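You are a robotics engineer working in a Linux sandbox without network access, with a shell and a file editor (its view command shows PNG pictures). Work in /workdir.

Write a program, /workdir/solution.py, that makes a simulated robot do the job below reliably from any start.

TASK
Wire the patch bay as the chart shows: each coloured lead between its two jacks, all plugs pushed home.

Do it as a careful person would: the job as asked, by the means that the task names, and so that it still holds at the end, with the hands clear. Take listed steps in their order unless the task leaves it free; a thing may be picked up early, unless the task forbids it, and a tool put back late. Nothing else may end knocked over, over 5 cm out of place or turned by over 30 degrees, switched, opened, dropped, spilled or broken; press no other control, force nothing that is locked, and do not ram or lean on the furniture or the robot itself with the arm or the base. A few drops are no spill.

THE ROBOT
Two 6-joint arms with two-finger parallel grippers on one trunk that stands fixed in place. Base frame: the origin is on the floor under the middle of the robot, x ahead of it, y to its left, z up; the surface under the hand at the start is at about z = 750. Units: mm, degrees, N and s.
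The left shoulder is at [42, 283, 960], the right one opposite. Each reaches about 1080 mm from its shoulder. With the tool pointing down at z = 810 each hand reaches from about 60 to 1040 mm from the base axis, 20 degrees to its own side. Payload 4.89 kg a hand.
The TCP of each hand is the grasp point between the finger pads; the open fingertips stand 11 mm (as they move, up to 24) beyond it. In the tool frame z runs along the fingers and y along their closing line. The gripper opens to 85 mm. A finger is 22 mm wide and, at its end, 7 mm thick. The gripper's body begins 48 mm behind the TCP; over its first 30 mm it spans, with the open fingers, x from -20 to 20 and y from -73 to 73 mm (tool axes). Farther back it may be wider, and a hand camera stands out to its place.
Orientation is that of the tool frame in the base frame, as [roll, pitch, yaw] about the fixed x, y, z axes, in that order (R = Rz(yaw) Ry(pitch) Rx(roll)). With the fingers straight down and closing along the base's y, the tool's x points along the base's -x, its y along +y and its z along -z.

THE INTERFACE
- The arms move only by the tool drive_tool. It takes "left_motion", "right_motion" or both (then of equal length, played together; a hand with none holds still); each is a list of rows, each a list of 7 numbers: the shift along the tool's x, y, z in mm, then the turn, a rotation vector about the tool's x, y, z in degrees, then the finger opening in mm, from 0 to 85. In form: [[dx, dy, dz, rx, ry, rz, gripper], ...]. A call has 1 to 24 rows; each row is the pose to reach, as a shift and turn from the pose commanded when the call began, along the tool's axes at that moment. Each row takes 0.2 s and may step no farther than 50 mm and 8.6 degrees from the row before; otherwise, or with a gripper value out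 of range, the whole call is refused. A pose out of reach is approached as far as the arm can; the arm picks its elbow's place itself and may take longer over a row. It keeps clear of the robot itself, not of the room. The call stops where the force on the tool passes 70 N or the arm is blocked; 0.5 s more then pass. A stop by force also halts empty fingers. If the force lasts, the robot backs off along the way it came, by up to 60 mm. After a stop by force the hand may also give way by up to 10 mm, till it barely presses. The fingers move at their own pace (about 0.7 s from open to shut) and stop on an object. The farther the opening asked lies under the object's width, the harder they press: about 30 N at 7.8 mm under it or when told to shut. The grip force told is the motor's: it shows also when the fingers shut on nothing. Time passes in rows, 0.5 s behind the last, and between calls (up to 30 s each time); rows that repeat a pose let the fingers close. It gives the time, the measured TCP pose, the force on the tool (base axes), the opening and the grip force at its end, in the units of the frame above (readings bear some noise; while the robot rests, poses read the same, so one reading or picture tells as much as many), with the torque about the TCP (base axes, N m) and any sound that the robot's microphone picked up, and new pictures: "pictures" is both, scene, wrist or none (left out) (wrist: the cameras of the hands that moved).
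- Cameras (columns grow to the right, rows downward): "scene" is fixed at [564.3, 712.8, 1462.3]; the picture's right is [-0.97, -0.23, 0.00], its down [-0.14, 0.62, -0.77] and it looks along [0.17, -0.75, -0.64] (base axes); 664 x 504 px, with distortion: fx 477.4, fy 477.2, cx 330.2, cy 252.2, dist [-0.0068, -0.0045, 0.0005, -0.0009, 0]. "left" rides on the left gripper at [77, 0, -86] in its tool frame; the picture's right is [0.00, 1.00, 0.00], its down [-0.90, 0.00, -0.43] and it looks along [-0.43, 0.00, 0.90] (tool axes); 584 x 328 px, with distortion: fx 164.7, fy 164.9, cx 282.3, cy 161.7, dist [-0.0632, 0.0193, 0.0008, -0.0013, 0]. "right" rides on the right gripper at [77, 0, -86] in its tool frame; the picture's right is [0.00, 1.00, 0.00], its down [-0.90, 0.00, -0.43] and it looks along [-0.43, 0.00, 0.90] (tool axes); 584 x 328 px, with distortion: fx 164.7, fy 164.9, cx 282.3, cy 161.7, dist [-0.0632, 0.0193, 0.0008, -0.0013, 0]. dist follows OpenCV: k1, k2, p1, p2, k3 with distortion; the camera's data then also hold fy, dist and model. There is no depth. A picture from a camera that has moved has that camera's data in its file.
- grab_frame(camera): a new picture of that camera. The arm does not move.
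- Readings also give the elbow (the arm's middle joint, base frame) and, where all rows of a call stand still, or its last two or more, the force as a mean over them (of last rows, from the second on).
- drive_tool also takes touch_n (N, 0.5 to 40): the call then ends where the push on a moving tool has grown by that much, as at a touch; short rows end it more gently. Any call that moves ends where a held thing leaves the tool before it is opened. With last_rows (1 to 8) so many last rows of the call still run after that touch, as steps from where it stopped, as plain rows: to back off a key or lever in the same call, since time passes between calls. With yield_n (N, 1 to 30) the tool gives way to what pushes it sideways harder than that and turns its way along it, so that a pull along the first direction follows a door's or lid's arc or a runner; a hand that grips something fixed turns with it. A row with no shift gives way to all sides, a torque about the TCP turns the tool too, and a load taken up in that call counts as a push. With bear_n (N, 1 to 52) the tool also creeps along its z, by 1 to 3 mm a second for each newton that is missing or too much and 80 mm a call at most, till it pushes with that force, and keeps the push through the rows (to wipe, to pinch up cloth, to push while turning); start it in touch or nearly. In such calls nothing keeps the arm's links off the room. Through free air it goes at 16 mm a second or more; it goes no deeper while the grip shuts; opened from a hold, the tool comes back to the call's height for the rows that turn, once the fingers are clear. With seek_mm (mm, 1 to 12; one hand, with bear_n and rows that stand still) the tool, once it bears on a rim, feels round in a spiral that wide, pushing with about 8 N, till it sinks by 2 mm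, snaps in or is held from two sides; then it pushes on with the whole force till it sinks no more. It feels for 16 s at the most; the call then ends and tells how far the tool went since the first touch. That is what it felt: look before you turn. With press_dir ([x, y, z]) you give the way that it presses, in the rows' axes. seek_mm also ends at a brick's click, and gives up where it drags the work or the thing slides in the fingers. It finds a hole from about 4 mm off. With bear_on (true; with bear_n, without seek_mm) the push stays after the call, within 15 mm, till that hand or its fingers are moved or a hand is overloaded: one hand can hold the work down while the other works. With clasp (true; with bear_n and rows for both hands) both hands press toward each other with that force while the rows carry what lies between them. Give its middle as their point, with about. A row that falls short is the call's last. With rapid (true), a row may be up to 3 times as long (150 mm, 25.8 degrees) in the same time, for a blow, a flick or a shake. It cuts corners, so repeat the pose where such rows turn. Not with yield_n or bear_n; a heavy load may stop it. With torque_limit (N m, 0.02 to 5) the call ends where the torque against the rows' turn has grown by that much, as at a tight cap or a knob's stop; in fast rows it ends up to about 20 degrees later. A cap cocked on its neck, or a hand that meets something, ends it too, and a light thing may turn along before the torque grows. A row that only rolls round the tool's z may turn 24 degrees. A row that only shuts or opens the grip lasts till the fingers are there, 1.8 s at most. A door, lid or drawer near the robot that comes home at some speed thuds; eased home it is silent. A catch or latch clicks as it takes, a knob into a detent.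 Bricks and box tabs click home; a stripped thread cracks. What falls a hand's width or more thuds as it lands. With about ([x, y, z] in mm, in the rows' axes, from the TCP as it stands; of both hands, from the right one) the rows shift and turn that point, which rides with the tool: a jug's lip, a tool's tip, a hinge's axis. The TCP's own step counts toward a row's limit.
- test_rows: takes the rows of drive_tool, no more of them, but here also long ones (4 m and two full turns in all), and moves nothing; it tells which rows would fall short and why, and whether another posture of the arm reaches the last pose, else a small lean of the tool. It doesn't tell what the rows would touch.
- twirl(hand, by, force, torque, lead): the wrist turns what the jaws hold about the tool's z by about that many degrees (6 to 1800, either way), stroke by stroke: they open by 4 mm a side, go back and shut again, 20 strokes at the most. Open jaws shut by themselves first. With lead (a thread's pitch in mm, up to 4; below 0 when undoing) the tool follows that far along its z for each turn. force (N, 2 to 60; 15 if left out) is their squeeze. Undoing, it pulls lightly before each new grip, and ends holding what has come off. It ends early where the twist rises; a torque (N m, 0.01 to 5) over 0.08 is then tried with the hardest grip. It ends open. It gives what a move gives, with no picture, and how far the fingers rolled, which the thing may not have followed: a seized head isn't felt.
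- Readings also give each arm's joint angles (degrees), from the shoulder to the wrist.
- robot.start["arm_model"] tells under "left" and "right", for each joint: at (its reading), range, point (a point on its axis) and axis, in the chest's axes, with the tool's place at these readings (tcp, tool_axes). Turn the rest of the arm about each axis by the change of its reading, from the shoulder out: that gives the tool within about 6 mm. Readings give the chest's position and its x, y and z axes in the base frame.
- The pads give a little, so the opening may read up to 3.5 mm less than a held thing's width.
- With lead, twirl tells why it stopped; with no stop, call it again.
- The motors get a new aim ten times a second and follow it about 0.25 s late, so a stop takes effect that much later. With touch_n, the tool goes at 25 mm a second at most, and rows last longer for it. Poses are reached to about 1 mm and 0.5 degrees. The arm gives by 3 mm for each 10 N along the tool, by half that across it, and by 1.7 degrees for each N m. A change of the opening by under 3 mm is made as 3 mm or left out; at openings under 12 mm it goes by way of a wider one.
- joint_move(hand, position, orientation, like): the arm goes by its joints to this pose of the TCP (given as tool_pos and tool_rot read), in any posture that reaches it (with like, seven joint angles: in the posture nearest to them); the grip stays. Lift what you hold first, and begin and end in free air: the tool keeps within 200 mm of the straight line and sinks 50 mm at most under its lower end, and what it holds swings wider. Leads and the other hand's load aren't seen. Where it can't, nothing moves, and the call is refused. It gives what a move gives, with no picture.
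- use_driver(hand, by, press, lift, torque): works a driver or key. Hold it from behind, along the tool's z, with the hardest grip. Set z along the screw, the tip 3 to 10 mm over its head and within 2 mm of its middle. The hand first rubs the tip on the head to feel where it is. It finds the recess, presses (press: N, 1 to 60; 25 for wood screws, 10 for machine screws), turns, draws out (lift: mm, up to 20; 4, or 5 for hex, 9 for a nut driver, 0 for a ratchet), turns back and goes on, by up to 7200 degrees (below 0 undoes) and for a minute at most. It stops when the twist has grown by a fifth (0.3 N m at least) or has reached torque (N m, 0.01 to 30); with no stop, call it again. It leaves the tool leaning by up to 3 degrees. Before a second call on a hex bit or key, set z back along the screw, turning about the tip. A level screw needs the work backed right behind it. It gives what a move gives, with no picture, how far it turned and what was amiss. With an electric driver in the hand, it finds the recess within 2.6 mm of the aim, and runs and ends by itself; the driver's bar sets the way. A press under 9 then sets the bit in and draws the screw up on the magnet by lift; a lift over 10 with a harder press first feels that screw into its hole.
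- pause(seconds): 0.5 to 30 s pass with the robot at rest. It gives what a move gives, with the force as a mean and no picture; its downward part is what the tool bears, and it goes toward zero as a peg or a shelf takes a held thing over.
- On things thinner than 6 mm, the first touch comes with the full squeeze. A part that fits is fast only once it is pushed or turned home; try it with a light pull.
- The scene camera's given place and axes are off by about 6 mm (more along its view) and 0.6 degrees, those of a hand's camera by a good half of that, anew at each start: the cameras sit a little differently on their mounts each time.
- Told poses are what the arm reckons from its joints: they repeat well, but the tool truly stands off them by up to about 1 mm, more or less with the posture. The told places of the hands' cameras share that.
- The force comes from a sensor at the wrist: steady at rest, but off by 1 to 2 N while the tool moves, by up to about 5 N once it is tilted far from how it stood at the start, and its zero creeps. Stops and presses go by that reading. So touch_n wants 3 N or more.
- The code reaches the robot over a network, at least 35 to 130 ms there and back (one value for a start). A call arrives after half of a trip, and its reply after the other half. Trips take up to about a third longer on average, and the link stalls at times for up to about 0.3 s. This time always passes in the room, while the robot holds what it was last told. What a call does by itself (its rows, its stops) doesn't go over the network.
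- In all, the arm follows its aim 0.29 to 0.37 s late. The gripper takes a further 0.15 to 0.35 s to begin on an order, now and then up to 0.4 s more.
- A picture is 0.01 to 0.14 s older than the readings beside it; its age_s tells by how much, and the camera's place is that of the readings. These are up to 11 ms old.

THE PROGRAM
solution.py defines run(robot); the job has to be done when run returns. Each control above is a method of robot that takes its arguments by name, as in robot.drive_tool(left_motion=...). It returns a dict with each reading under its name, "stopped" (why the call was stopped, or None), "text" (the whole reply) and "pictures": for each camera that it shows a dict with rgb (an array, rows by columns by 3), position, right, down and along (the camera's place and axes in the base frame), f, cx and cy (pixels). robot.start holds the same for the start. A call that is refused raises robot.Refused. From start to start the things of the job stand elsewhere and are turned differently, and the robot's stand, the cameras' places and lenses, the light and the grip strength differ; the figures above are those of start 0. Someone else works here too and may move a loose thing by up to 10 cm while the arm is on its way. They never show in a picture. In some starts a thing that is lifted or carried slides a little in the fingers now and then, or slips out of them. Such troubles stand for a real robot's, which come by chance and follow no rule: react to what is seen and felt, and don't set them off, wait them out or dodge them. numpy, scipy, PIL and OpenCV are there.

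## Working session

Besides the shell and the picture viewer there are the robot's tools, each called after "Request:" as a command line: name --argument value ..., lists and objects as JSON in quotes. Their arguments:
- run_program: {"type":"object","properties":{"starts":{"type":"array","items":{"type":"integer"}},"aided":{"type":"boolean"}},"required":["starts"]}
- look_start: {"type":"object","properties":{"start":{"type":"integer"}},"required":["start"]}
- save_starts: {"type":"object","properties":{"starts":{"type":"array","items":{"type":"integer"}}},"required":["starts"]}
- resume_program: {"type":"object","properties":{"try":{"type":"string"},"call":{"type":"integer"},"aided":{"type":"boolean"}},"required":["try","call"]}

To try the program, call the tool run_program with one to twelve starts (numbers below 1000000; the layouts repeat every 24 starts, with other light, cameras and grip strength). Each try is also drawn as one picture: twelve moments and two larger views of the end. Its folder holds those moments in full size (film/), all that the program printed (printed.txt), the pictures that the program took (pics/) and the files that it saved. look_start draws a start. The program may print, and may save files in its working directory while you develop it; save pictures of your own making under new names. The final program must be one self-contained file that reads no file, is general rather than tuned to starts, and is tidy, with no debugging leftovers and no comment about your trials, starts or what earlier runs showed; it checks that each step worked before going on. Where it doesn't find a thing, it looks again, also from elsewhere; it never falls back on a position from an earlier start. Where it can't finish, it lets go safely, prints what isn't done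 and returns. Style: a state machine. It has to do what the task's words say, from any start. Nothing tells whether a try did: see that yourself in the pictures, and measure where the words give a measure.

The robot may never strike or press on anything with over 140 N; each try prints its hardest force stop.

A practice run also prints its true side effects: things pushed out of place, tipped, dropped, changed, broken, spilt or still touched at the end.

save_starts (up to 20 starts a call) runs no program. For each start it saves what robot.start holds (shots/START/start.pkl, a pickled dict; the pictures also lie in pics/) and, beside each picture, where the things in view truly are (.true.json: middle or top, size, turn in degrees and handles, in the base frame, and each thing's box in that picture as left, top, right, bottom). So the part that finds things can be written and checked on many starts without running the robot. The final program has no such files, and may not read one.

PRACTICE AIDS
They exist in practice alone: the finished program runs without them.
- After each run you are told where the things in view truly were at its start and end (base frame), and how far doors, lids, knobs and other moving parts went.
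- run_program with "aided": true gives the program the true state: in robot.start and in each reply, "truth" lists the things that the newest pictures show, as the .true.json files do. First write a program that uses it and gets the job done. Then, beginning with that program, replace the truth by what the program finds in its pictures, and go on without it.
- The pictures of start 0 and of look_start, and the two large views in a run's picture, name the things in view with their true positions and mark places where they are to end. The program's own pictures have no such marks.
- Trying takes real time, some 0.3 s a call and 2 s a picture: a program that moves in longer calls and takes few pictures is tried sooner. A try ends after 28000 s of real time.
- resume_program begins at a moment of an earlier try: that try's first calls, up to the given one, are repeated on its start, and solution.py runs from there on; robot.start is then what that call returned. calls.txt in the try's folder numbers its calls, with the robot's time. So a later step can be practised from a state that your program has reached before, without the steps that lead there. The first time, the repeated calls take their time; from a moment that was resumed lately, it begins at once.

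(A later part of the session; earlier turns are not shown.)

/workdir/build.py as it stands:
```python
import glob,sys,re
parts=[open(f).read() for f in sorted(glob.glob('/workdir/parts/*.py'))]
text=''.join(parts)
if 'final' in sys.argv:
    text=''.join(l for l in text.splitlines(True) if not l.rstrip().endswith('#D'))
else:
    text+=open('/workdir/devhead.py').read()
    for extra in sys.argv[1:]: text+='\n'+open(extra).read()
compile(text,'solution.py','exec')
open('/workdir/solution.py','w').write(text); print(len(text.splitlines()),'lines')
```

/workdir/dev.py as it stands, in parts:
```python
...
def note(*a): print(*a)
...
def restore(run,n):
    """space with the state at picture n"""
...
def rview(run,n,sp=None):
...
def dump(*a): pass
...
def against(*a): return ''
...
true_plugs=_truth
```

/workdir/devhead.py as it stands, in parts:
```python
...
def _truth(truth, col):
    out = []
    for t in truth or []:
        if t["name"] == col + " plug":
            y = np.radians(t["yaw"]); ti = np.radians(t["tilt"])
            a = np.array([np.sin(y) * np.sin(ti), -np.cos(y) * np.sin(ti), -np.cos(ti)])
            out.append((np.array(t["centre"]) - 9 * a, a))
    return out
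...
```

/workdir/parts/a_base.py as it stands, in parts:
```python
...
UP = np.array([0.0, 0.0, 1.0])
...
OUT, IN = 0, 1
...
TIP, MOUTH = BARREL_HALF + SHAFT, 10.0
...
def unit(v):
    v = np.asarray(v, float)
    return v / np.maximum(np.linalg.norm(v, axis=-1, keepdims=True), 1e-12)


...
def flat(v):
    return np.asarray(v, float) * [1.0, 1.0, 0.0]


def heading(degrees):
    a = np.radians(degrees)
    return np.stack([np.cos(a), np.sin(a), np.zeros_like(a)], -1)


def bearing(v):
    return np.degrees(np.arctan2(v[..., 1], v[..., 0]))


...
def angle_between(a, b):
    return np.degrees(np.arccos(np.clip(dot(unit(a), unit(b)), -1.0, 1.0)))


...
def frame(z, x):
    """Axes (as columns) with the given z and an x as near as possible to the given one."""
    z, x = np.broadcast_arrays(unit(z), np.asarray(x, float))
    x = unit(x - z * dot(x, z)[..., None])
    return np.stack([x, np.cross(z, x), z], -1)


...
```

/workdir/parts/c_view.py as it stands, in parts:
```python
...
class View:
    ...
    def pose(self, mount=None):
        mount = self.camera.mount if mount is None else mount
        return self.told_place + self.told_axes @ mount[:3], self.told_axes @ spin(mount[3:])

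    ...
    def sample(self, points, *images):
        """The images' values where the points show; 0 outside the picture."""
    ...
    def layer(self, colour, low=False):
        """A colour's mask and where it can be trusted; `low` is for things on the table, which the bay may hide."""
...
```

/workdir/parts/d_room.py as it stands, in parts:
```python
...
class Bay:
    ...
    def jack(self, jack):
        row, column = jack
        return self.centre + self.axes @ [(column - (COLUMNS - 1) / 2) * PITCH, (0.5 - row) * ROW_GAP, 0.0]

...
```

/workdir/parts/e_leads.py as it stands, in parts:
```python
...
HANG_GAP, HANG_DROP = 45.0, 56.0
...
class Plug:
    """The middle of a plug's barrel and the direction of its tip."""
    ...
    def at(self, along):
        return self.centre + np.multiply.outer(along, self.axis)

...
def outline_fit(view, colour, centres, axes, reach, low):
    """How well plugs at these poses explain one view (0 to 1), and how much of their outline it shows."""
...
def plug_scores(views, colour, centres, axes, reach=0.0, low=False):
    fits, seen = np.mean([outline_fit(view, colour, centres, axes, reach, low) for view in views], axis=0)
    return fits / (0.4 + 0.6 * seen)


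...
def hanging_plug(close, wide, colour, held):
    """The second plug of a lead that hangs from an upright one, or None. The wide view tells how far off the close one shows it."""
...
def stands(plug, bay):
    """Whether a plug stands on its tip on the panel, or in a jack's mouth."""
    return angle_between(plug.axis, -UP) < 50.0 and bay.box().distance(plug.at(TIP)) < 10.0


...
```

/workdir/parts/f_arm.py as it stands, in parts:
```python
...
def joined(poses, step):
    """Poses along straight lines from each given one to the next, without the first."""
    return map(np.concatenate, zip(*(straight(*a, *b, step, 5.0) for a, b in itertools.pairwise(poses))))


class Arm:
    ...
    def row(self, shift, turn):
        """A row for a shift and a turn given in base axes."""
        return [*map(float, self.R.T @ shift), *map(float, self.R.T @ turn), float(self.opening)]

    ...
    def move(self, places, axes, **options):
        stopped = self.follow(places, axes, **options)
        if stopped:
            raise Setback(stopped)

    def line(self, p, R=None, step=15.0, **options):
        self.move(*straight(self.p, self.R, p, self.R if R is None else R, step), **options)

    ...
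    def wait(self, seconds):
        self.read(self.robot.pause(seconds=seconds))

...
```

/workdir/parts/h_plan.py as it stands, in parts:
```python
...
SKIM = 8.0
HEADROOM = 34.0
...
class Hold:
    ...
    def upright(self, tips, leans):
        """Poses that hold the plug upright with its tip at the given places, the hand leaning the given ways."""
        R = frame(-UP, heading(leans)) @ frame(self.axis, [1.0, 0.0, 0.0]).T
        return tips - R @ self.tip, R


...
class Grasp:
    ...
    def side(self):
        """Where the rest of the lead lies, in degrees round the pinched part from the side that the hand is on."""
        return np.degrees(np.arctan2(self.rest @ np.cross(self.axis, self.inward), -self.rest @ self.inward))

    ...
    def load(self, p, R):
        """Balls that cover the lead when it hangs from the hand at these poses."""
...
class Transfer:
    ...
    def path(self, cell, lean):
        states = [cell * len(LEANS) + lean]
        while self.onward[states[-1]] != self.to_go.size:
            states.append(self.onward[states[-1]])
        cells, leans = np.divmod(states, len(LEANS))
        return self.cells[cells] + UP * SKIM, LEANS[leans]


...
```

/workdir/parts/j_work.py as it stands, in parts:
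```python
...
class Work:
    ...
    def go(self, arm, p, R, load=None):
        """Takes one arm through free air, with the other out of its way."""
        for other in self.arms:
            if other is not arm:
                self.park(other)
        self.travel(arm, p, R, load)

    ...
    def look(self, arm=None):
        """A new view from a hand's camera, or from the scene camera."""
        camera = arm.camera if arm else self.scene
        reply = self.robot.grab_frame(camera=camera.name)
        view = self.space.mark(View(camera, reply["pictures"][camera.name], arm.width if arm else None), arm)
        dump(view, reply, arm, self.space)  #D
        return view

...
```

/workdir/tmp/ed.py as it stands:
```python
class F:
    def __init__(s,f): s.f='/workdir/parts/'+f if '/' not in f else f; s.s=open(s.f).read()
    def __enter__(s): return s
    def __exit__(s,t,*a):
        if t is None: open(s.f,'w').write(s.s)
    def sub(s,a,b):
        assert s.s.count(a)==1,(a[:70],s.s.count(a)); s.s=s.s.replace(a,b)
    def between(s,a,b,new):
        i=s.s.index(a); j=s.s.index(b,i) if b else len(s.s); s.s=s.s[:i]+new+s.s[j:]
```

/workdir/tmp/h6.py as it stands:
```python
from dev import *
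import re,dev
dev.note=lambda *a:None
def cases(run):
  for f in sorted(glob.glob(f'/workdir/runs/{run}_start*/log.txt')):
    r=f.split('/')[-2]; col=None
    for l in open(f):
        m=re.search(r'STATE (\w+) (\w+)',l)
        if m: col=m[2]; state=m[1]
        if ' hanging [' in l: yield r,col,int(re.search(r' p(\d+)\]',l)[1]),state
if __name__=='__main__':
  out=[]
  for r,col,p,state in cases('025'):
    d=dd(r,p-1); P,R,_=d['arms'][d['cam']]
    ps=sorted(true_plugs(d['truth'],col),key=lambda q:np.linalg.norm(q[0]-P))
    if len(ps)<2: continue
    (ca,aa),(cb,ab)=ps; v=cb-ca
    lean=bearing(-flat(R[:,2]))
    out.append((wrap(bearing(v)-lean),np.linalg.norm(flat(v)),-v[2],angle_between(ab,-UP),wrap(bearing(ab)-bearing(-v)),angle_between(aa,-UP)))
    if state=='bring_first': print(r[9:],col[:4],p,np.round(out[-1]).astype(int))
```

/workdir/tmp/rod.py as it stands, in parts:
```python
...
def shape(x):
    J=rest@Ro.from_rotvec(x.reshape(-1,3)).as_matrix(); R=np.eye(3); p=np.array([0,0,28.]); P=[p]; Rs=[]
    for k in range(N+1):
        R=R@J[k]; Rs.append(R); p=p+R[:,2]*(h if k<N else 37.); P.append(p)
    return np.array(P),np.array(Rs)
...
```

```bash
cd /workdir; grep -n "def outline_fit" -A34 parts/e_leads.py; cat > tmp/h8.py <<'E'
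from h6 import *
import os
if not os.path.exists('/workdir/tmp/h8.pkl'):
  data=[]
  for r,col,p,state in cases('025'):
    if col in ('purple','orange'): continue
    sp=restore(r,p-1); c=rview(r,p-1,sp); w=rview(r,p,sp)
    P,R,_=c.d['arms'][c.d['cam']]
    ps=sorted(true_plugs(c.truth,col),key=lambda q:np.linalg.norm(q[0]-P))
    if len(ps)<2: continue
    data.append((r,col,p,state))
  pickle.dump(data,open('/workdir/tmp/h8.pkl','wb'))
def new(close,wide,colour,held,wf=0.7,wg=0.04,wd=0.02,ww=0.01):
    lean=bearing(close.pose()[0]-held.centre)
    def plugs(side,slack,drop):
        sag=np.clip(drop,-15.0,45.0)
        way=lean+side
        centres=held.centre+heading(way)*(HANG_GAP+0.35*sag+slack)[:,None]-UP*(HANG_DROP+drop)[:,None]
        tilt=np.where(side<0,0.195,-0.14)[:,None]*heading(way+np.where(side<0,154.0-0.6*np.maximum(drop-19.0,0.0),164.0))
        return centres,unit(tilt-UP)
    def odd(side,slack,drop):
        return wg*np.log1p((slack/3.0)**2)+wd*np.log1p((drop/6.0)**2)+ww*np.log1p(((np.abs(side)-81.0-0.7*np.maximum(drop,0))/10.0)**2)
    tries=np.mgrid[-180:180:3.0,-15:16:2.5,-18:100:4.0].reshape(3,-1)
    for reach in (3.0,1.0):
        centres,axes=plugs(*tries)
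        likely=close.sample(centres,close.layer(colour)).prod(-1)>0.2
        if not likely.any(): return None
        tries,centres,axes=tries[:,likely],centres[likely],axes[likely]
        near,far=(plug_scores([view],colour,centres,axes,r) for view,r in ((close,reach),(wide,3.0)))
        merit=near+wf*far-odd(*tries)
        best=np.argmax(merit)
        keep=tries
        tries=tries[:,best,None]+np.mgrid[-9:9.1:1.0,-5:5.1:1.0,-9:9.1:1.5].reshape(3,-1)
    wgt=np.exp((merit-merit.max())/0.02); wgt/=wgt.sum()
    return Plug(wgt@centres,unit(wgt@axes),near[best])
data=pickle.load(open('/workdir/tmp/h8.pkl','rb'))
part=int(sys.argv[1]); res=[]
variants=[dict(wf=0.7),dict(wf=0.3),dict(wf=0.0),dict(wf=0.3,wg=0.08,wd=0.04,ww=0.03),dict(wf=0.3,wg=0.02,wd=0.01,ww=0.005)]
for r,col,p,state in data[part::2]:
    sp=restore(r,p-1); c=rview(r,p-1,sp); w=rview(r,p,sp)
    P,R,_=c.d['arms'][c.d['cam']]
    (ca,aa),(cb,ab)=sorted(true_plugs(c.truth,col),key=lambda q:np.linalg.norm(q[0]-P))
    held=Plug(ca,-UP); ax=frame(UP,-flat(R[:,2])); row=[]
    for q in [hanging_plug(c,w,col,held)]+[new(c,w,col,held,**v) for v in variants]:
        row.append((q.at(TIP)-cb-TIP*ab)@ax if q else np.full(3,np.nan))
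    res.append((r,col,p,state,np.array(row),q.score if q else 0))
pickle.dump(res,open(f'/workdir/tmp/h8_{part}.pkl','wb'))
E
./py tmp/h8.py 0 & sleep 45; ./py tmp/h8.py 1; wait; cat > tmp/h9.py <<'E'
import pickle,numpy as np
np.set_printoptions(suppress=True,linewidth=200)
res=pickle.load(open('/workdir/tmp/h8_0.pkl','rb'))+pickle.load(open('/workdir/tmp/h8_1.pkl','rb'))
E=np.array([r[4] for r in res]); print(E.shape)
for k in range(E.shape[1]):
    e=E[:,k]; m=np.nanmedian(e,0); h=np.linalg.norm((e-m)[:,:2],axis=1); print(k,'median',m.round(1),'horiz pct',np.nanpercentile(h,[50,75,90,97,100]).round(1),'z',np.nanpercentile(np.abs(e[:,2]-m[2]),[50,90,100]).round(1),np.isnan(h).sum())
for r in res:
    if np.linalg.norm(r[4][2,:2])>6 or r[5]<.55: print(r[:4],round(r[5],2),r[4][1:5].round().tolist())
E
python3 tmp/h9.py
```

```text
109:def outline_fit(view, colour, centres, axes, reach, low):
110-    """How well plugs at these poses explain one view (0 to 1), and how much of their outline it shows."""
111-    eye = view.pose()[0]
112-    ray = unit(centres - eye)
113-    across = unit(np.cross(axes, ray))
114-    onward = np.cross(ray, across)
115-    along, side, face, normal_onward, normal_across, weight = OUTLINE.T
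116-    bulge = np.abs(dot(axes, ray))[:, None] * face * np.sqrt(BARREL_R ** 2 - side ** 2)
117-    edge = (centres[:, None] + axes[:, None] * along[:, None] + across[:, None] * side[:, None]
118-            + onward[:, None] * bulge[..., None])
119-    pixel = np.linalg.norm(centres - eye, axis=1) / view.focal[0]
120-    step = ((onward[:, None] * normal_onward[:, None] + across[:, None] * normal_across[:, None])
121-            * np.maximum(reach, 1.7 * pixel)[:, None, None])
122-    ends = centres[:, None] + axes[:, None] * np.array([[-33.0], [-10.0], [0.0], [10.0], [36.0], [54.0]])
123-    if colour == "white" and not low:
124-        return contrast_fit(view, edge, step, ends[:, 1:4])
125-    values = view.sample(np.concatenate([edge - step, edge + step, ends], 1), view.layer(colour, low))
126-    (inside, outside, ends), n = np.split(values, [len(side), 2 * len(side)], axis=1), weight.sum()
127-    seen = inside[..., 1] * (0.4 + 0.6 * outside[..., 1]) * weight
128-    cord, body, past = ends[:, 0, 0] * ends[:, 0, 1], ends[:, 1:4], ends[:, 4:, 0] * ends[:, 4:, 1]
129-    hollow = ((1 - body[..., 0]) * body[..., 1]).mean(1)
130-    fit = (dot(seen, inside[..., 0] - outside.prod(-1)) / n + 0.08 * cord - 0.3 * hollow
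131-           - 0.08 * past @ ([0.0, 2.0] if colour == "white" else [1.0, 1.0]))
132-    return fit, seen.sum(1) / n
133-
134-
135-def plug_scores(views, colour, centres, axes, reach=0.0, low=False):
136-    fits, seen = np.mean([outline_fit(view, colour, centres, axes, reach, low) for view in views], axis=0)
137-    return fits / (0.4 + 0.6 * seen)
138-
139-
140-def refine_plug(views, colour, plug, lying=False, spread=3.0, rounds=11, bay=None):
141-    """Moves the plug to where it fits the views best; a lying plug stays flat on the table, and no tip sinks into a given bay."""
142-    chance = np.random.default_rng(0)
143-    free = np.array([1.0, 1.0, 0.0 if lying else 1.0])
(109, 6, 3)
0 median [-4.   0.  -0.8] horiz pct [ 5.4  7.9 10.4 15.8 47.1] z [ 2.1  8.  50. ] 2
1 median [-0.4  0.6 -0. ] horiz pct [ 2.4  3.7  5.7  8.7 14.6] z [ 1.8  4.7 13.9] 0
2 median [-1.4  0.  -1.1] horiz pct [ 2.6  3.8  5.9  9.7 26.6] z [ 1.8  4.6 24.1] 0
3 median [-6.5 -2.7 -6.5] horiz pct [ 4.9  7.4 10.2 18.3 20.8] z [ 3.6 10.6 18.7] 0
4 median [-1.1  0.2 -0.8] horiz pct [ 2.2  3.5  5.5  7.7 10.5] z [1.7 3.9 8.6] 0
5 median [-1.4 -0.  -1.2] horiz pct [ 2.3  4.   6.5 10.  36.6] z [ 1.8  5.4 37.5] 0
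('025_start103', 'blue', 49, 'bring_first') 0.81 [[8.0, 2.0, 6.0], [9.0, 2.0, 6.0], [10.0, 3.0, 8.0], [9.0, 2.0, 7.0]]
('025_start105', 'white', 123, 'bring_first') 0.53 [[-0.0, 0.0, -0.0], [-1.0, -0.0, -0.0], [-2.0, -1.0, -1.0], [-1.0, -0.0, -0.0]]
('025_start106', 'red', 23, 'bring_first') 0.33 [[-1.0, 1.0, -1.0], [-1.0, 1.0, -2.0], [-20.0, 10.0, -21.0], [-1.0, 1.0, -2.0]]
('025_start111', 'white', 137, 'land_second') 0.49 [[4.0, 0.0, 4.0], [4.0, 0.0, 4.0], [0.0, -2.0, -1.0], [4.0, 0.0, 4.0]]
('025_start115', 'blue', 52, 'land_second') 0.41 [[3.0, 6.0, 6.0], [3.0, 5.0, 6.0], [-20.0, -10.0, -20.0], [3.0, 6.0, 6.0]]
('025_start115', 'green', 99, 'land_second') 0.72 [[0.0, 2.0, 2.0], [-24.0, -15.0, -25.0], [-24.0, -15.0, -25.0], [-0.0, 2.0, 2.0]]
('025_start118', 'white', 130, 'land_second') 0.49 [[-7.0, -3.0, -7.0], [-7.0, -4.0, -8.0], [-0.0, 1.0, 0.0], [0.0, 1.0, 1.0]]
('025_start98', 'white', 120, 'land_second') 0.67 [[13.0, 5.0, 10.0], [-5.0, -4.0, -6.0], [-15.0, -9.0, -18.0], [-3.0, -3.0, -3.0]]
('025_start98', 'white', 150, 'land_second') 0.76 [[-8.0, -2.0, -3.0], [-8.0, -2.0, -3.0], [-11.0, -3.0, -7.0], [-8.0, -2.0, -3.0]]
('025_start101', 'white', 134, 'land_second') 0.58 [[9.0, 8.0, 9.0], [6.0, 6.0, 7.0], [-0.0, 2.0, 1.0], [5.0, 5.0, 6.0]]
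('025_start103', 'blue', 51, 'land_second') 0.73 [[8.0, 1.0, 7.0], [8.0, 1.0, 7.0], [12.0, 3.0, 10.0], [9.0, 1.0, 7.0]]
('025_start106', 'red', 25, 'land_second') 0.32 [[-1.0, 2.0, -5.0], [-2.0, 1.0, -3.0], [-3.0, 1.0, -3.0], [-2.0, 1.0, -3.0]]
('025_start115', 'blue', 50, 'bring_first') 0.47 [[2.0, 4.0, 3.0], [0.0, 3.0, 1.0], [-22.0, -10.0, -22.0], [1.0, 3.0, 3.0]]
('025_start115', 'green', 97, 'bring_first') 0.81 [[1.0, 3.0, 3.0], [-20.0, -11.0, -22.0], [-20.0, -11.0, -22.0], [0.0, 2.0, 2.0]]
('025_start117', 'white', 123, 'bring_first') 0.52 [[1.0, 2.0, 0.0], [1.0, 2.0, 0.0], [-5.0, -1.0, -6.0], [1.0, 2.0, 0.0]]
('025_start118', 'white', 128, 'bring_first') 0.6 [[-7.0, -2.0, -5.0], [-7.0, -1.0, -5.0], [-3.0, 1.0, -1.0], [-6.0, -1.0, -5.0]]
('025_start98', 'red', 23, 'bring_first') 0.98 [[-6.0, -1.0, -7.0], [-6.0, -1.0, -7.0], [-7.0, -1.0, -8.0], [-6.0, -1.0, -6.0]]
('025_start98', 'yellow', 70, 'bring_first') 0.88 [[4.0, 2.0, -0.0], [5.0, 3.0, 1.0], [12.0, 6.0, 7.0], [6.0, 3.0, 2.0]]
```

```bash
cd /workdir; sed -n 76,170p parts/f_arm.py; cat parts/i_seat.py; cat tmp/x_abort.py
```

```text
    def drive(self, rows, **options):
        """Plays the rows; gives the reason if the arm was stopped."""
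        try:
            reply = self.robot.drive_tool(**{self.name + "_motion": rows}, pictures="none", **options)
        except self.robot.Refused as refusal:
            raise Setback(f"a move was refused: {refusal}") from refusal
        self.parked = False
        before = len(self.sounds)  #D
        self.read(reply)
        if len(self.sounds) > before: note("    sound", self.sounds[before:])  #D
        return reply["stopped"]

    def row(self, shift, turn):
        """A row for a shift and a turn given in base axes."""
        return [*map(float, self.R.T @ shift), *map(float, self.R.T @ turn), float(self.opening)]

    def follow(self, places, axes, **options):
        """Goes through the poses; gives the reason if the arm was stopped."""
        poses = list(zip(places, axes))
        while poses:
            poses = list(zip(*straight(self.p, self.R, *poses[0], 45.0, 8.0))) + poses[1:]
            batch, poses = poses[:24], poses[24:]
            stopped = self.drive([self.row(p - self.p, spin_of(R @ self.R.T)) for p, R in batch], **options)
            if stopped:
                return stopped
            if np.linalg.norm(self.p - batch[-1][0]) > 20:
                return "the arm fell short"
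        return None

    def move(self, places, axes, **options):
        stopped = self.follow(places, axes, **options)
        if stopped:
            raise Setback(stopped)

    def line(self, p, R=None, step=15.0, **options):
        self.move(*straight(self.p, self.R, p, self.R if R is None else R, step), **options)

    def creep(self, places, axes, limit):
        """Goes slowly through the poses, and gives up where something resists with the given force."""
        poses = list(zip(places, axes))
        for _ in range(3):
            before = self.force
            stopped = self.follow(*zip(*poses), touch_n=limit)
            if not stopped:
                return
            note("    creep stop", stopped[:90], (self.force - before).round(1), self.p.round())  #D
            if "force" not in stopped:
                break
            nearest = np.argmin([np.linalg.norm(p - self.p) + 2 * np.linalg.norm(spin_of(R @ self.R.T)) for p, R in poses])
            poses = poses[nearest:]
        raise Setback(stopped)

    def feel_along(self, places, axes, undo=False):
        """Goes slowly through the poses. If a cord holds the hand back, it retraces its way: till that is slack, or all of it."""
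        places, axes, reached = np.r_[[self.p], places], np.r_[[self.R], axes], 0
        for _ in range(4):
            stopped = self.follow(places[reached:], axes[reached:], touch_n=TUG_N)
            if not stopped:
                return
            if "force" not in stopped:
                raise Setback(stopped)
            gaps = np.linalg.norm(places - self.p, axis=1) + 2 * np.linalg.norm(spin_of(axes @ self.R.T), axis=1)
            pull, last = self.pull, np.argmin(gaps)
            reached = max(last - 4, 0)
            self.move(places[reached:last + 1][::-1], axes[reached:last + 1][::-1])
            note("    tug", stopped[:20], pull.round(1), self.pull.round(1), self.p.round(), last)  #D
            if max(np.linalg.norm(pull - self.pull), 0.5 * np.linalg.norm(pull)) > 0.5 * TUG_N:
                break
        if undo:
            self.follow(places[reached::-1], axes[reached::-1], touch_n=TUG_N)
        self.slacken()
        raise Snag("a cord holds the hand back")

    def slacken(self):
        """Gives way to whatever pulls at the hand."""
        for _ in range(12):
            if np.linalg.norm(self.pull) > TUG_N:
                note("    slacken", self.pull.round(1))  #D
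                self.line(self.p + 5.0 * unit(self.pull))

    def settle(self, p, R):
        """Takes out what is left between the measured pose and the wanted one."""
        for _ in range(2):
            if np.linalg.norm(self.p - p) < 0.5 and np.linalg.norm(spin_of(self.R.T @ R)) < 0.5:
                return
            self.line(p, R)

    def wait(self, seconds):
        self.read(self.robot.pause(seconds=seconds))

    def grip(self, opening):
        if opening != self.opening:
            self.opening = opening
            self.drive([self.row(np.zeros(3), np.zeros(3))] * 3)


# ------------------------------------------------------- pushing a plug home

class Seating:
    """Feels a held plug into a jack and pushes it until it has snapped in and goes no deeper."""
    ON_RIM, FOUND, PAST_MOUTH, TOO_DEEP = 0.9, 4.0, 13.0, SHAFT + 4.0
    FEEL_N, ENTER_N, SNAP_N, BOTTOM_N = 6.0, 13.0, 38.0, 22.0
    PECKS = [(0.0, 0), (3.4, 0), (3.4, 180), (3.4, 60), (3.4, 240), (3.4, 120), (3.4, 300), (6.8, 0), (6.8, 180), (5.9, 30),
             (5.9, 210), (5.9, 150), (5.9, 330), (5.9, 90), (5.9, 270), (10.2, 0), (10.2, 180), (9.0, 19), (9.0, 199), (9.0, 161), (9.0, 341)]

    def __init__(self, arm, hold, mouth, lean):
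        self.arm, self.hold, self.mouth, self.lean = arm, hold, mouth, lean
        self.zero = arm.force

    @property
    def depth(self):
        return self.mouth[2] - self.hold.plug(self.arm).at(TIP)[2]

    @property
    def force(self):
        return self.arm.force - self.zero

    @property
    def home(self):
        return self.arm.heard("snap")

    def step(self, shift, turn=np.zeros(3)):
        """A small move; it turns the plug about the jack's mouth."""
        shift = shift + (spin(turn) - np.eye(3)) @ (self.arm.p - self.mouth + 3.0 * UP)
        stopped = self.arm.drive([self.arm.row(shift, turn)] * 2)
        note("      seat", ((self.hold.plug(self.arm).at(TIP) - self.mouth) @ frame(UP, heading(self.lean))).round(1), "F", (self.force @ frame(UP, heading(self.lean))).round(1), turn.round(1) if turn.any() else "")  #D
        if stopped and not self.home:
            raise Setback(stopped)

    def press(self, push, steps=14):
        """Goes down, giving way sideways, until the plug stalls under the given push."""
        for _ in range(steps):
            if self.depth > self.TOO_DEEP:
                return
            before, push = self.depth, self.BOTTOM_N if self.home else push
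            self.step(0.15 * flat(self.force) - UP * np.clip(0.3 * (push - self.force[2]), -2.0, 3.0))
            if self.force[2] > 0.75 * push and self.depth - before < 0.35 and np.linalg.norm(flat(self.force)) < 2.5:
                return

    def relax(self):
        self.step(self.force * [0.15, 0.15, 0.25])

    def peck(self, offset, reach):
        """Comes down on a spot near the mouth, from so far above the panel, until the tip touches."""
        p, R = self.hold.upright(self.mouth + offset + reach * UP, self.lean)
        self.arm.line(p, R, step=10.0)
        self.arm.settle(p, R)
        self.step(np.zeros(3))
        self.zero = self.arm.force
        self.arm.follow(*straight(p, R, p - (2 * reach + 6.0) * UP, R, 2.0), touch_n=4.5)
        self.press(self.FEEL_N, 4)
        note("     peck", round(np.linalg.norm(offset), 1), round(wrap(bearing(offset) - self.lean, 0.0)), round(self.depth, 1))  #D

    def find_mouth(self):
        """A first touch beside the jack tells how far the plug truly stands out of the fingers.

        Spots where the tip sinks a little lie on the mouth's rim; their middle is tried next."""
        self.peck(9.5 * heading(self.lean + 90.0), SKIM)
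        self.hold.centre -= self.depth * self.hold.axis
        offsets, rim = [distance * heading(self.lean + way) for distance, way in self.PECKS], []
        while offsets:
            offset = offsets.pop(0)
            self.step(UP * (3.0 + self.depth + 0.3 * self.force[2]))
            self.peck(offset, 4.0)
            if self.depth > self.FOUND:
                return
            if self.depth > self.ON_RIM:
                rim.append(offset)
                if 1 < len(rim) < 6:
                    offsets.insert(0, np.mean(rim, axis=0))
        raise Setback("the plug does not find its jack")

    def straighten(self):
        """Tilts a plug that wedges in the mouth, one way after the other, for as long as that lets it in deeper."""
        ways = collections.deque(heading(self.lean + np.array([90.0, -90.0, 0.0, 180.0])))
        best, best_tilt, tilt, misses = self.depth, np.zeros(3), np.zeros(3), 0
        while best < self.PAST_MOUTH and not self.home:
            if misses == len(ways) or np.linalg.norm(best_tilt) > 14.0:
                raise Setback("the plug wedges in its jack")
            trial = best_tilt + ways[0] * np.clip(11.0 / max(best - 6.0, 1.0), 1.5, 3.5)
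            self.step(UP * (self.depth - 4.5 + 0.3 * self.force[2]))
            self.step(np.zeros(3), trial - tilt)
            tilt = trial
            self.press(self.ENTER_N)
            if self.depth > best + 0.3:
                best, best_tilt, misses = self.depth, tilt, 0
            else:
                ways.rotate(-1)
                misses += 1

    def stand(self):
        """Only stands the plug in the jack's mouth, where it cannot fall over."""
        self.arm.forget("snap")
        try:
            self.find_mouth()
            self.press(self.FEEL_N, 5)
        finally:
            self.relax()

    def push_home(self):
        self.arm.forget("snap")
        try:
            self.find_mouth()
            self.press(self.ENTER_N)
            self.straighten()
            self.press(self.SNAP_N, 20)
        finally:
            self.relax()
        if not self.home:
            raise Setback("the plug did not snap home")
_MAXSET = 9
_RESUME = None
class _P(_pk.Pickler):
    def persistent_id(self, o):
        if o is _D["robot"]: return "robot"
        if isinstance(o, type) and globals().get(o.__name__) is o and o.__module__ == Job.__module__: return o.__name__
        if isinstance(o, type) and o.__name__ == "Job": return "Job"
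class _U(_pk.Unpickler):
    def persistent_load(self, k): return _D["robot"] if k == "robot" else globals()[k]
class Job(Job):
    def recover(self):
        if sum(self.setbacks.values()) >= _MAXSET + _D.get("set0", 0):
            note("ABORT"); self.work.look(); [self.work.look(a) for a in self.arms]
            return None
        return super().recover()
    def choose_lead(self):
        self.views = []
        for a in self.arms: a.reply = None
        try:
            with open(f"d/state_{_D['calls']}.pkl", "wb") as f: _P(f).dump((self, _D["n"]))
        except Exception as e: note("no snapshot", e)
        return super().choose_lead()
def run(robot):
    _D["robot"] = robot
    watch(robot)
    try:
        if _RESUME and robot.start.get("time_s", 0) > 1:
            job, _D["n"] = _U(open(f"/workdir/runs/{_RESUME[0]}/d/state_{_RESUME[1]}.pkl", "rb")).load(); _D["calls"] = _RESUME[1]
            _D["set0"] = sum(job.setbacks.values())
            job.survey = job.choose_lead
            for k, v in dict(shifts=collections.Counter(), bay_sure=True).items():
                if not hasattr(job, k): setattr(job, k, v)
        else:
            job = Job(robot)
        job.run()
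    except Exception:
        note("CRASH", _tb.format_exc()); print(_tb.format_exc()[-400:])
    note("END real", round(_tm.time() - _D["t0"]))
```

```bash
cd /workdir/tmp && cat > e4.py <<'E'
from ed import F
with F('e_leads.py') as f:
    f.between('def hanging_plug(','def stands(','''def hanging_poses(held, lean, side, slack, sag):
    """Centres and axes of a plug that hangs from an upright one, `side` degrees round from the hand, and so much farther out and down.

    The bent cord tilts it a little, in a way that depends on which of the two plugs hangs."""
    gap = HANG_GAP + 0.35 * np.clip(sag, -15.0, 45.0) + slack
    centres = held.centre + heading(lean + side) * gap[:, None] - UP * (HANG_DROP + sag)[:, None]
    tilts = np.where(side[:, None] < 0, 0.195 * heading(lean + side + 154.0 - 0.6 * np.maximum(sag - 19.0, 0.0)),
                     0.14 * heading(lean + side - 16.0))
    return centres, unit(tilts - UP)


def hanging_plug(close, wide, colour, held):
    """The second plug of a lead that hangs from an upright one, or None. The wide view tells how far off the close one shows it."""
    lean, best, score = bearing(close.pose()[0] - held.centre), np.zeros((3, 1)), 0.0
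    for reach, steps in ((3.0, np.mgrid[-180:180:3.0, -15:16:2.5, -18:100:4.0]), (1.0, np.mgrid[-9:10:1.0, -5:6:1.0, -9:10:1.5])):
        tries = best + steps.reshape(3, -1)
        tries = tries[:, close.sample(hanging_poses(held, lean, *tries)[0], close.layer(colour)).prod(-1) > 0.2]
        if tries.size == 0:
            return None
        (side, slack, sag), (centres, axes) = tries, hanging_poses(held, lean, *tries)
        near, far = plug_scores([close], colour, centres, axes, reach), plug_scores([wide], colour, centres, axes, 3.0)
        odd = np.log1p(np.square([slack / 3.0, sag / 6.0, (np.abs(side) - 81.0 - 0.7 * np.maximum(sag, 0.0)) / 10.0]))
        merit = near + 0.45 * far - [0.08, 0.04, 0.03] @ odd
        best, score = tries[:, np.argmax(merit), None], max(score, near[np.argmax(merit)])
    weights = np.exp((merit - merit.max()) / 0.02)
    plug = Plug(weights @ centres / weights.sum(), unit(weights @ axes), score)
    note("   hanging", (plug.centre - held.centre).round(), best.ravel(), round(score, 2), round(far[np.argmax(merit)], 2), against(plug, close, colour))  #D
    return plug if score > 0.4 else None


''')
E
python3 e4.py; cd ..; cat > tmp/h10.py <<'E'
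from h6 import *
data=pickle.load(open('/workdir/tmp/h8.pkl','rb')); res=[]; part=int(sys.argv[1])
for r,col,p,state in data[part::2]:
    sp=restore(r,p-1); c=rview(r,p-1,sp); w=rview(r,p,sp)
    P,R,_=c.d['arms'][c.d['cam']]
    (ca,aa),(cb,ab)=sorted(true_plugs(c.truth,col),key=lambda q:np.linalg.norm(q[0]-P))
    held=Plug(ca,-UP); ax=frame(UP,-flat(R[:,2])); q=hanging_plug(c,w,col,held)
    e=(q.at(TIP)-cb-TIP*ab)@ax if q else np.full(3,np.nan)
    res.append((r,col,p,state,np.array([e]*5),q.score if q else 0))
pickle.dump(res,open(f'/workdir/tmp/h8_{part}.pkl','wb'))
E
./py tmp/h10.py 0 & ./py tmp/h10.py 1; wait; python3 tmp/h9.py | cut -c1-90 | sed 2,5d
cat > tmp/x_land.py <<'E'
class Job(Job):
    def landing(self, colour): return -97.0
    def land_second(self, hang):
        grasp, arm, space = self.grasp, self.grasp.arm, self.space
        R = self.hold.upright(np.zeros(3), self.lean)[1]
        mouth = space.bay.jack((IN, 0))
        def touching(off):
            tip = R @ (hang.at(TIP) - TIP * self.hold.axis)
            return self.hold.upright(mouth - tip + off, self.lean)
        self.work.go(arm, *touching(HEADROOM * UP), grasp.load)
        def true_tip():
            v = self.work.look(arm); ps = sorted(_truth(v.truth, self.colour), key=lambda q: -np.linalg.norm(q[0] - arm.p))
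            c, a = ps[0]; return c + TIP * a - mouth, angle_between(a, -UP)
        arm.wait(1.5)
        fix = HEADROOM * UP - true_tip()[0]
        ax = frame(UP, heading(self.lean)); rng = np.random.default_rng(int(arm.p[0] * 10))
        sight, cross = ax @ unit(np.array([1, .35, 0])), ax @ unit(np.array([-.35, 1, 0]))
        def raster(h, w, y0, y1, pitch, step):
            ys = np.arange(y0, y1 + .1, pitch)
            return [(touching(e + fix + h * UP + sight * w * (-1) ** k + cross * y)) for k, y in enumerate(ys)], step
        def spiral(h, r, pitch, step):
            t = np.sqrt(np.linspace(0, 1, int(np.pi * r * r / pitch / step) + 1)); a = 360 * t * r / pitch
            return [touching(e + fix + h * UP + ax @ (heading(x) * r * k - [0, 3, 0])) for x, k in zip(a, t)], 9.0
        for trial in range(24):
            s = rng.normal() * 3.5; e = ax @ np.array([s + rng.normal(), .35 * s + 1.5 * rng.normal(), .9 * s + rng.normal()])
            m = trial % 4
            path, step = [lambda: raster(-5, 9, -9, 5, 2.0, 4.5), lambda: raster(-11, 9, -12, 4, 2.0, 4.5), lambda: spiral(-7, 11, 3.0, 4.0), lambda: raster(-7, 10, -11, 6, 1.2, 5.0)][m]()
            top = (path[0][0] + 16 * UP, R)
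            arm.line(*top); arm.wait(0.7)
            arm.move(*joined([(arm.p, arm.R), path[0]], 4.0))
            arm.move(*joined([(arm.p, arm.R)] + path, step))
            t1, a1 = true_tip()
            arm.move(*joined([(arm.p, arm.R), touching(e + fix - 13 * UP), self.hold.upright(space.bay.jack(self.jack) + SKIM * UP, self.lean)], 5.0))
            t2, a2 = true_tip()
            note("TRIAL", m, (e @ ax).round(), "|", (t1 @ ax).round(), round(a1), "|", (t2 @ ax).round(), round(a2), "CAPT" if t2[2] < -4 and np.linalg.norm(flat(t2)) < 6 else "miss")
            arm.line(arm.p + 95 * UP, step=10.0)
            arm.line(*touching(fix + HEADROOM * UP))
            if trial % 6 == 5:
                arm.wait(1.5); fix = fix + HEADROOM * UP - true_tip()[0]
        return None
E
python3 build.py tmp/x_abort.py tmp/x_land.py
```

```text
(109, 5, 3)
4 median [-0.8  0.6 -0.1] horiz pct [2.3 3.3 6.  6.8 9.7] z [1.9 4.3 7.9] 0
('025_start103', 'blue', 49, 'bring_first') 0.96 [[9.0, 2.0, 7.0], [9.0, 2.0, 7.0], [9.0, 
('025_start106', 'red', 23, 'bring_first') 0.52 [[-1.0, 1.0, -1.0], [-1.0, 1.0, -1.0], [-1
('025_start115', 'blue', 52, 'land_second') 0.46 [[3.0, 6.0, 6.0], [3.0, 6.0, 6.0], [3.0, 
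('025_start115', 'green', 99, 'land_second') 0.48 [[-0.0, 2.0, 2.0], [-0.0, 2.0, 2.0], [-0
('025_start98', 'white', 140, 'land_second') 0.66 [[6.0, 1.0, 8.0], [6.0, 1.0, 8.0], [6.0,
('025_start98', 'white', 150, 'land_second') 0.79 [[-8.0, -2.0, -3.0], [-8.0, -2.0, -3.0],
('025_start103', 'blue', 51, 'land_second') 0.85 [[9.0, 1.0, 7.0], [9.0, 1.0, 7.0], [9.0, 
('025_start106', 'red', 25, 'land_second') 0.42 [[-2.0, 1.0, -3.0], [-2.0, 1.0, -3.0], [-2
('025_start118', 'white', 128, 'bring_first') 0.65 [[-7.0, -2.0, -5.0], [-7.0, -2.0, -5.0]
('025_start98', 'white', 138, 'bring_first') 0.59 [[5.0, 4.0, 5.0], [5.0, 4.0, 5.0], [5.0,
('025_start98', 'white', 148, 'bring_first') 0.53 [[6.0, 2.0, 6.0], [6.0, 2.0, 6.0], [6.0,
2984 lines
```

```bash
cd /workdir; cat > tmp/h11.py <<'E'
from h6 import *
for r,col,p in (('025_start106','red',22),('025_start106','red',24),('024_start58','red',22),('024_start75','red',25),('021_start51','red',26),('025_start105','red',22)):
    sp=restore(r,p); c=rview(r,p,sp); P,R,_=c.d['arms'][c.d['cam']]
    (ca,aa),(cb,ab)=sorted(true_plugs(c.truth,col),key=lambda q:np.linalg.norm(q[0]-P))
    sh=np.mgrid[-4:5:1.,-4:5:1.,0:1].reshape(3,-1).T
    print(r,p,[plug_scores([c],col,cb+sh,np.tile(a,(len(sh),1)),1.0).max().round(2) for a in (ab,-UP,ab*[-1,-1,1])],outline_fit(c,col,cb[None],ab[None],1.,False))
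E
./py tmp/h11.py
```

```text
025_start106 22 [0.33, 0.63, 0.97] (array([0.29603431]), array([1.]))
025_start106 24 [0.3, 0.52, 0.96] (array([0.30278379]), array([1.]))
024_start58 22 [0.32, 0.67, 0.94] (array([0.14843799]), array([1.]))
024_start75 25 [0.32, 0.58, 0.99] (array([0.20436688]), array([1.]))
021_start51 26 [0.34, 0.58, 0.96] (array([0.19935395]), array([1.]))
025_start105 22 [0.87, 0.59, 0.31] (array([0.83559756]), array([1.]))
```

Request:
run_program --starts '[98,105,113,115,116,117]' --aided true

```text
start 98: the program ran to its end; ended at 710 s after 316 calls; force stops 0; side effects: red patch a is still touched; red patch lead is still touched; picture: runs/030_start98/film.png
truly, at the start (base frame, mm): red lead middle [660.0, 152.0, 762.0]; red plug middle [641.0, 243.0, 757.0], turned 180.0 degrees; red plug middle [681.0, 244.0, 757.0], turned 180.0 degrees; blue lead middle [836.0, -457.0, 762.0]; blue plug middle [928.0, -450.0, 757.0], turned 82.0 degrees; blue plug middle [923.0, -490.0, 757.0], turned 82.0 degrees; yellow lead middle [834.0, -360.0, 755.0]; yellow plug middle [928.0, -365.0, 757.0], turned 73.0 degrees; yellow plug middle [919.0, -405.0, 757.0], turned 74.0 degrees; green lead middle [805.0, 350.0, 760.0]; green plug middle [713.0, 370.0, 757.0], turned -114.0 degrees; green plug middle [731.0, 411.0, 759.0], turned -126.0 degrees; white lead middle [943.0, 185.0, 762.0]; white plug middle [851.0, 203.0, 757.0], turned -112.0 degrees; white plug middle [865.0, 240.0, 757.0], turned -112.0 degrees; purple lead middle [724.0, -364.0, 762.0]
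truly, at the end (base frame, mm): red lead middle [799.0, 69.0, 985.0]; red plug middle [840.0, 98.0, 929.0], turned 83.0 degrees; red plug middle [799.0, 69.0, 873.0], turned 80.0 degrees; blue lead middle [836.0, -457.0, 762.0]; blue plug middle [928.0, -450.0, 757.0], turned 82.0 degrees; blue plug middle [923.0, -490.0, 757.0], turned 82.0 degrees; yellow lead middle [834.0, -360.0, 755.0]; yellow plug middle [928.0, -365.0, 757.0], turned 73.0 degrees; yellow plug middle [919.0, -405.0, 757.0], turned 74.0 degrees; green lead middle [805.0, 350.0, 760.0]; green plug middle [713.0, 370.0, 757.0], turned -114.0 degrees; green plug middle [731.0, 411.0, 759.0], turned -126.0 degrees; white lead middle [943.0, 185.0, 762.0]; white plug middle [851.0, 203.0, 757.0], turned -112.0 degrees; white plug middle [865.0, 240.0, 757.0], turned -112.0 degrees; purple lead middle [724.0, -364.0, 762.0]

start 105: the program ran to its end; ended at 695 s after 314 calls; force stops 0; side effects: red patch a is still touched; red patch lead is still touched; picture: runs/030_start105/film.png
truly, at the start (base frame, mm): red lead middle [682.0, 97.0, 762.0]; red plug middle [667.0, 189.0, 757.0], turned 177.0 degrees; red plug middle [707.0, 188.0, 757.0], turned 177.0 degrees; blue lead middle [734.0, -500.0, 762.0]; blue plug middle [824.0, -524.0, 757.0], turned 64.0 degrees; blue plug middle [807.0, -560.0, 757.0], turned 64.0 degrees; yellow lead middle [826.0, -475.0, 762.0]; yellow plug middle [918.0, -464.0, 757.0], turned 86.0 degrees; yellow plug middle [916.0, -504.0, 757.0], turned 86.0 degrees; green lead middle [932.0, 302.0, 762.0]; green plug middle [840.0, 285.0, 757.0], turned -91.0 degrees; green plug middle [840.0, 325.0, 757.0], turned -91.0 degrees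; white lead middle [981.0, 167.0, 762.0]; white plug middle [902.0, 119.0, 757.0], turned -70.0 degrees; white plug middle [888.0, 156.0, 757.0], turned -70.0 degrees; purple lead middle [754.0, -375.0, 762.0]
truly, at the end (base frame, mm): red lead middle [819.0, 24.0, 982.0]; red plug middle [862.0, 39.0, 924.0], turned 72.0 degrees; red plug middle [819.0, 24.0, 870.0], turned 76.0 degrees; blue lead middle [734.0, -500.0, 762.0]; yellow lead middle [826.0, -475.0, 762.0]; yellow plug middle [918.0, -464.0, 757.0], turned 86.0 degrees; yellow plug middle [916.0, -504.0, 757.0], turned 86.0 degrees; green lead middle [932.0, 302.0, 762.0]; green plug middle [840.0, 285.0, 757.0], turned -91.0 degrees; green plug middle [840.0, 325.0, 757.0], turned -91.0 degrees; white lead middle [981.0, 167.0, 762.0]; white plug middle [902.0, 119.0, 757.0], turned -70.0 degrees; white plug middle [888.0, 156.0, 757.0], turned -70.0 degrees; purple plug middle [842.0, -408.0, 757.0], turned 83.0 degrees; orange lead middle [1070.0, 385.0, 762.0]; orange plug middle [981.0, 359.0, 757.0], turned -85.0 degrees

start 113: the program ran to its end; ended at 685 s after 310 calls; force stops 0; side effects: red patch a is still touched; red patch lead is still touched; picture: runs/030_start113/film.png
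truly, at the start (base frame, mm): red lead middle [631.0, 42.0, 762.0]; red plug middle [621.0, 134.0, 757.0], turned 174.0 degrees; red plug middle [660.0, 131.0, 757.0], turned 174.0 degrees; blue lead middle [733.0, -641.0, 762.0]; blue plug middle [802.0, -579.0, 757.0], turned 120.0 degrees; blue plug middle [823.0, -613.0, 757.0], turned 120.0 degrees; yellow lead middle [807.0, -496.0, 762.0]; yellow plug middle [899.0, -487.0, 757.0], turned 84.0 degrees; yellow plug middle [896.0, -527.0, 757.0], turned 85.0 degrees; green lead middle [882.0, 252.0, 762.0]; green plug middle [790.0, 235.0, 757.0], turned -91.0 degrees; green plug middle [790.0, 275.0, 757.0], turned -91.0 degrees; white lead middle [866.0, 116.0, 758.0]; white plug middle [775.0, 143.0, 757.0], turned -122.0 degrees; white plug middle [794.0, 178.0, 757.0], turned -119.0 degrees; purple lead middle [792.0, -433.0, 762.0]
truly, at the end (base frame, mm): red lead middle [851.0, 63.0, 984.0]; red plug middle [899.0, 61.0, 929.0], turned 45.0 degrees; red plug middle [850.0, 64.0, 872.0], turned 49.0 degrees; blue lead middle [733.0, -641.0, 762.0]; blue plug middle [802.0, -579.0, 757.0], turned 120.0 degrees; blue plug middle [823.0, -613.0, 757.0], turned 120.0 degrees; yellow lead middle [807.0, -496.0, 762.0]; yellow plug middle [899.0, -487.0, 757.0], turned 84.0 degrees; yellow plug middle [896.0, -527.0, 757.0], turned 85.0 degrees; green lead middle [882.0, 252.0, 762.0]; green plug middle [790.0, 235.0, 757.0], turned -91.0 degrees; green plug middle [790.0, 275.0, 757.0], turned -91.0 degrees; white lead middle [866.0, 116.0, 758.0]; white plug middle [775.0, 143.0, 757.0], turned -122.0 degrees; white plug middle [794.0, 178.0, 757.0], turned -119.0 degrees; purple lead middle [792.0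, -433.0, 762.0]

start 115: the program ran to its end; ended at 691 s after 312 calls; force stops 0; side effects: red patch a is still touched; picture: runs/030_start115/film.png
truly, at the start (base frame, mm): red lead middle [654.0, 38.0, 762.0]; red plug middle [641.0, 130.0, 757.0], turned 176.0 degrees; red plug middle [681.0, 128.0, 757.0], turned 176.0 degrees; blue lead middle [882.0, -628.0, 762.0]; blue plug middle [960.0, -577.0, 757.0], turned 111.0 degrees; blue plug middle [975.0, -614.0, 757.0], turned 111.0 degrees; yellow lead middle [850.0, -519.0, 762.0]; yellow plug middle [937.0, -485.0, 757.0], turned 100.0 degrees; yellow plug middle [945.0, -524.0, 757.0], turned 100.0 degrees; green lead middle [882.0, 252.0, 762.0]; green plug middle [790.0, 235.0, 757.0], turned -91.0 degrees; green plug middle [790.0, 275.0, 757.0], turned -91.0 degrees; white lead middle [943.0, 215.0, 762.0]; white plug middle [875.0, 151.0, 757.0], turned -58.0 degrees; white plug middle [853.0, 184.0, 757.0], turned -58.0 degrees; purple lead middle [613.0, -395.0, 762.0]
truly, at the end (base frame, mm): red lead middle [762.0, 36.0, 984.0]; red plug middle [804.0, 49.0, 928.0], turned 75.0 degrees; red plug middle [763.0, 36.0, 872.0], turned 78.0 degrees; blue lead middle [882.0, -628.0, 762.0]; blue plug middle [960.0, -577.0, 757.0], turned 111.0 degrees; blue plug middle [975.0, -614.0, 757.0], turned 111.0 degrees; yellow lead middle [850.0, -519.0, 762.0]; yellow plug middle [937.0, -485.0, 757.0], turned 100.0 degrees; yellow plug middle [945.0, -524.0, 757.0], turned 100.0 degrees; green lead middle [882.0, 252.0, 762.0]; green plug middle [790.0, 235.0, 757.0], turned -91.0 degrees; green plug middle [790.0, 275.0, 757.0], turned -91.0 degrees; white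 lead middle [943.0, 215.0, 762.0]; white plug middle [875.0, 151.0, 757.0], turned -58.0 degrees; white plug middle [853.0, 184.0, 757.0], turned -58.0 degrees; purple lead middle [613.0, -395.0, 762.0]

start 116: the program ran to its end; ended at 687 s after 313 calls; force stops 0; side effects: red patch a is still touched; picture: runs/030_start116/film.png
truly, at the start (base frame, mm): red lead middle [724.0, 232.0, 762.0]; red plug middle [668.0, 306.0, 757.0], turned -154.0 degrees; red plug middle [704.0, 324.0, 757.0], turned -154.0 degrees; blue lead middle [892.0, -543.0, 762.0]; blue plug middle [979.0, -511.0, 757.0], turned 97.0 degrees; blue plug middle [985.0, -551.0, 757.0], turned 98.0 degrees; yellow lead middle [887.0, -391.0, 754.0]; yellow plug middle [980.0, -412.0, 757.0], turned 60.0 degrees; yellow plug middle [962.0, -447.0, 757.0], turned 60.0 degrees; green lead middle [932.0, 302.0, 762.0]; green plug middle [840.0, 285.0, 757.0], turned -91.0 degrees; green plug middle [840.0, 325.0, 757.0], turned -91.0 degrees; white lead middle [914.0, 208.0, 762.0]; white plug middle [853.0, 138.0, 757.0], turned -53.0 degrees; white plug middle [828.0, 169.0, 757.0], turned -53.0 degrees; purple lead middle [804.0, -331.0, 762.0]
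truly, at the end (base frame, mm): red lead middle [835.0, 46.0, 983.0]; red plug middle [875.0, 48.0, 922.0], turned 65.0 degrees; red plug middle [834.0, 45.0, 872.0], turned 68.0 degrees; blue lead middle [892.0, -543.0, 762.0]; blue plug middle [979.0, -511.0, 757.0], turned 97.0 degrees; blue plug middle [985.0, -551.0, 757.0], turned 98.0 degrees; yellow lead middle [887.0, -391.0, 754.0]; yellow plug middle [980.0, -412.0, 757.0], turned 60.0 degrees; yellow plug middle [962.0, -447.0, 757.0], turned 60.0 degrees; green lead middle [932.0, 302.0, 762.0]; green plug middle [840.0, 285.0, 757.0], turned -91.0 degrees; green plug middle [840.0, 325.0, 757.0], turned -91.0 degrees; white lead middle [914.0, 208.0, 762.0]; white plug middle [853.0, 138.0, 757.0], turned -53.0 degrees; white plug middle [828.0, 169.0, 757.0], turned -53.0 degrees; purple lead middle [804.0, -331.0, 762.0]

start 117: the program ran to its end; ended at 690 s after 314 calls; force stops 0; side effects: red patch a is still touched; red patch lead is still touched; picture: runs/030_start117/film.png
truly, at the start (base frame, mm): red lead middle [674.0, 272.0, 762.0]; red plug middle [630.0, 354.0, 757.0], turned -163.0 degrees; red plug middle [668.0, 366.0, 757.0], turned -163.0 degrees; blue lead middle [852.0, -458.0, 762.0]; blue plug middle [942.0, -433.0, 757.0], turned 94.0 degrees; blue plug middle [945.0, -473.0, 757.0], turned 94.0 degrees; yellow lead middle [726.0, -403.0, 762.0]; yellow plug middle [817.0, -386.0, 757.0], turned 90.0 degrees; yellow plug middle [817.0, -426.0, 757.0], turned 90.0 degrees; green lead middle [882.0, 352.0, 762.0]; green plug middle [790.0, 335.0, 757.0], turned -91.0 degrees; green plug middle [790.0, 375.0, 757.0], turned -91.0 degrees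; white lead middle [896.0, 212.0, 762.0]; white plug middle [809.0, 178.0, 757.0], turned -80.0 degrees; white plug middle [802.0, 217.0, 757.0], turned -80.0 degrees; purple lead middle [687.0, -356.0, 762.0]
truly, at the end (base frame, mm): red lead middle [770.0, 93.0, 983.0]; red plug middle [812.0, 118.0, 926.0], turned 76.0 degrees; red plug middle [769.0, 92.0, 871.0], turned 73.0 degrees; blue lead middle [852.0, -458.0, 762.0]; blue plug middle [942.0, -433.0, 757.0], turned 94.0 degrees; blue plug middle [945.0, -473.0, 757.0], turned 94.0 degrees; yellow plug middle [817.0, -426.0, 757.0], turned 90.0 degrees; green lead middle [882.0, 352.0, 762.0]; green plug middle [790.0, 335.0, 757.0], turned -91.0 degrees; green plug middle [790.0, 375.0, 757.0], turned -91.0 degrees; white lead middle [896.0, 212.0, 762.0]; white plug middle [809.0, 178.0, 757.0], turned -80.0 degrees; white plug middle [802.0, 217.0, 757.0], turned -80.0 degrees; purple lead middle [687.0, -356.0, 762.0]; purple plug middle [760.0, -299.0, 757.0], turned 118.0 degrees; orange lead middle [940.0, 476.0, 762.0]
```

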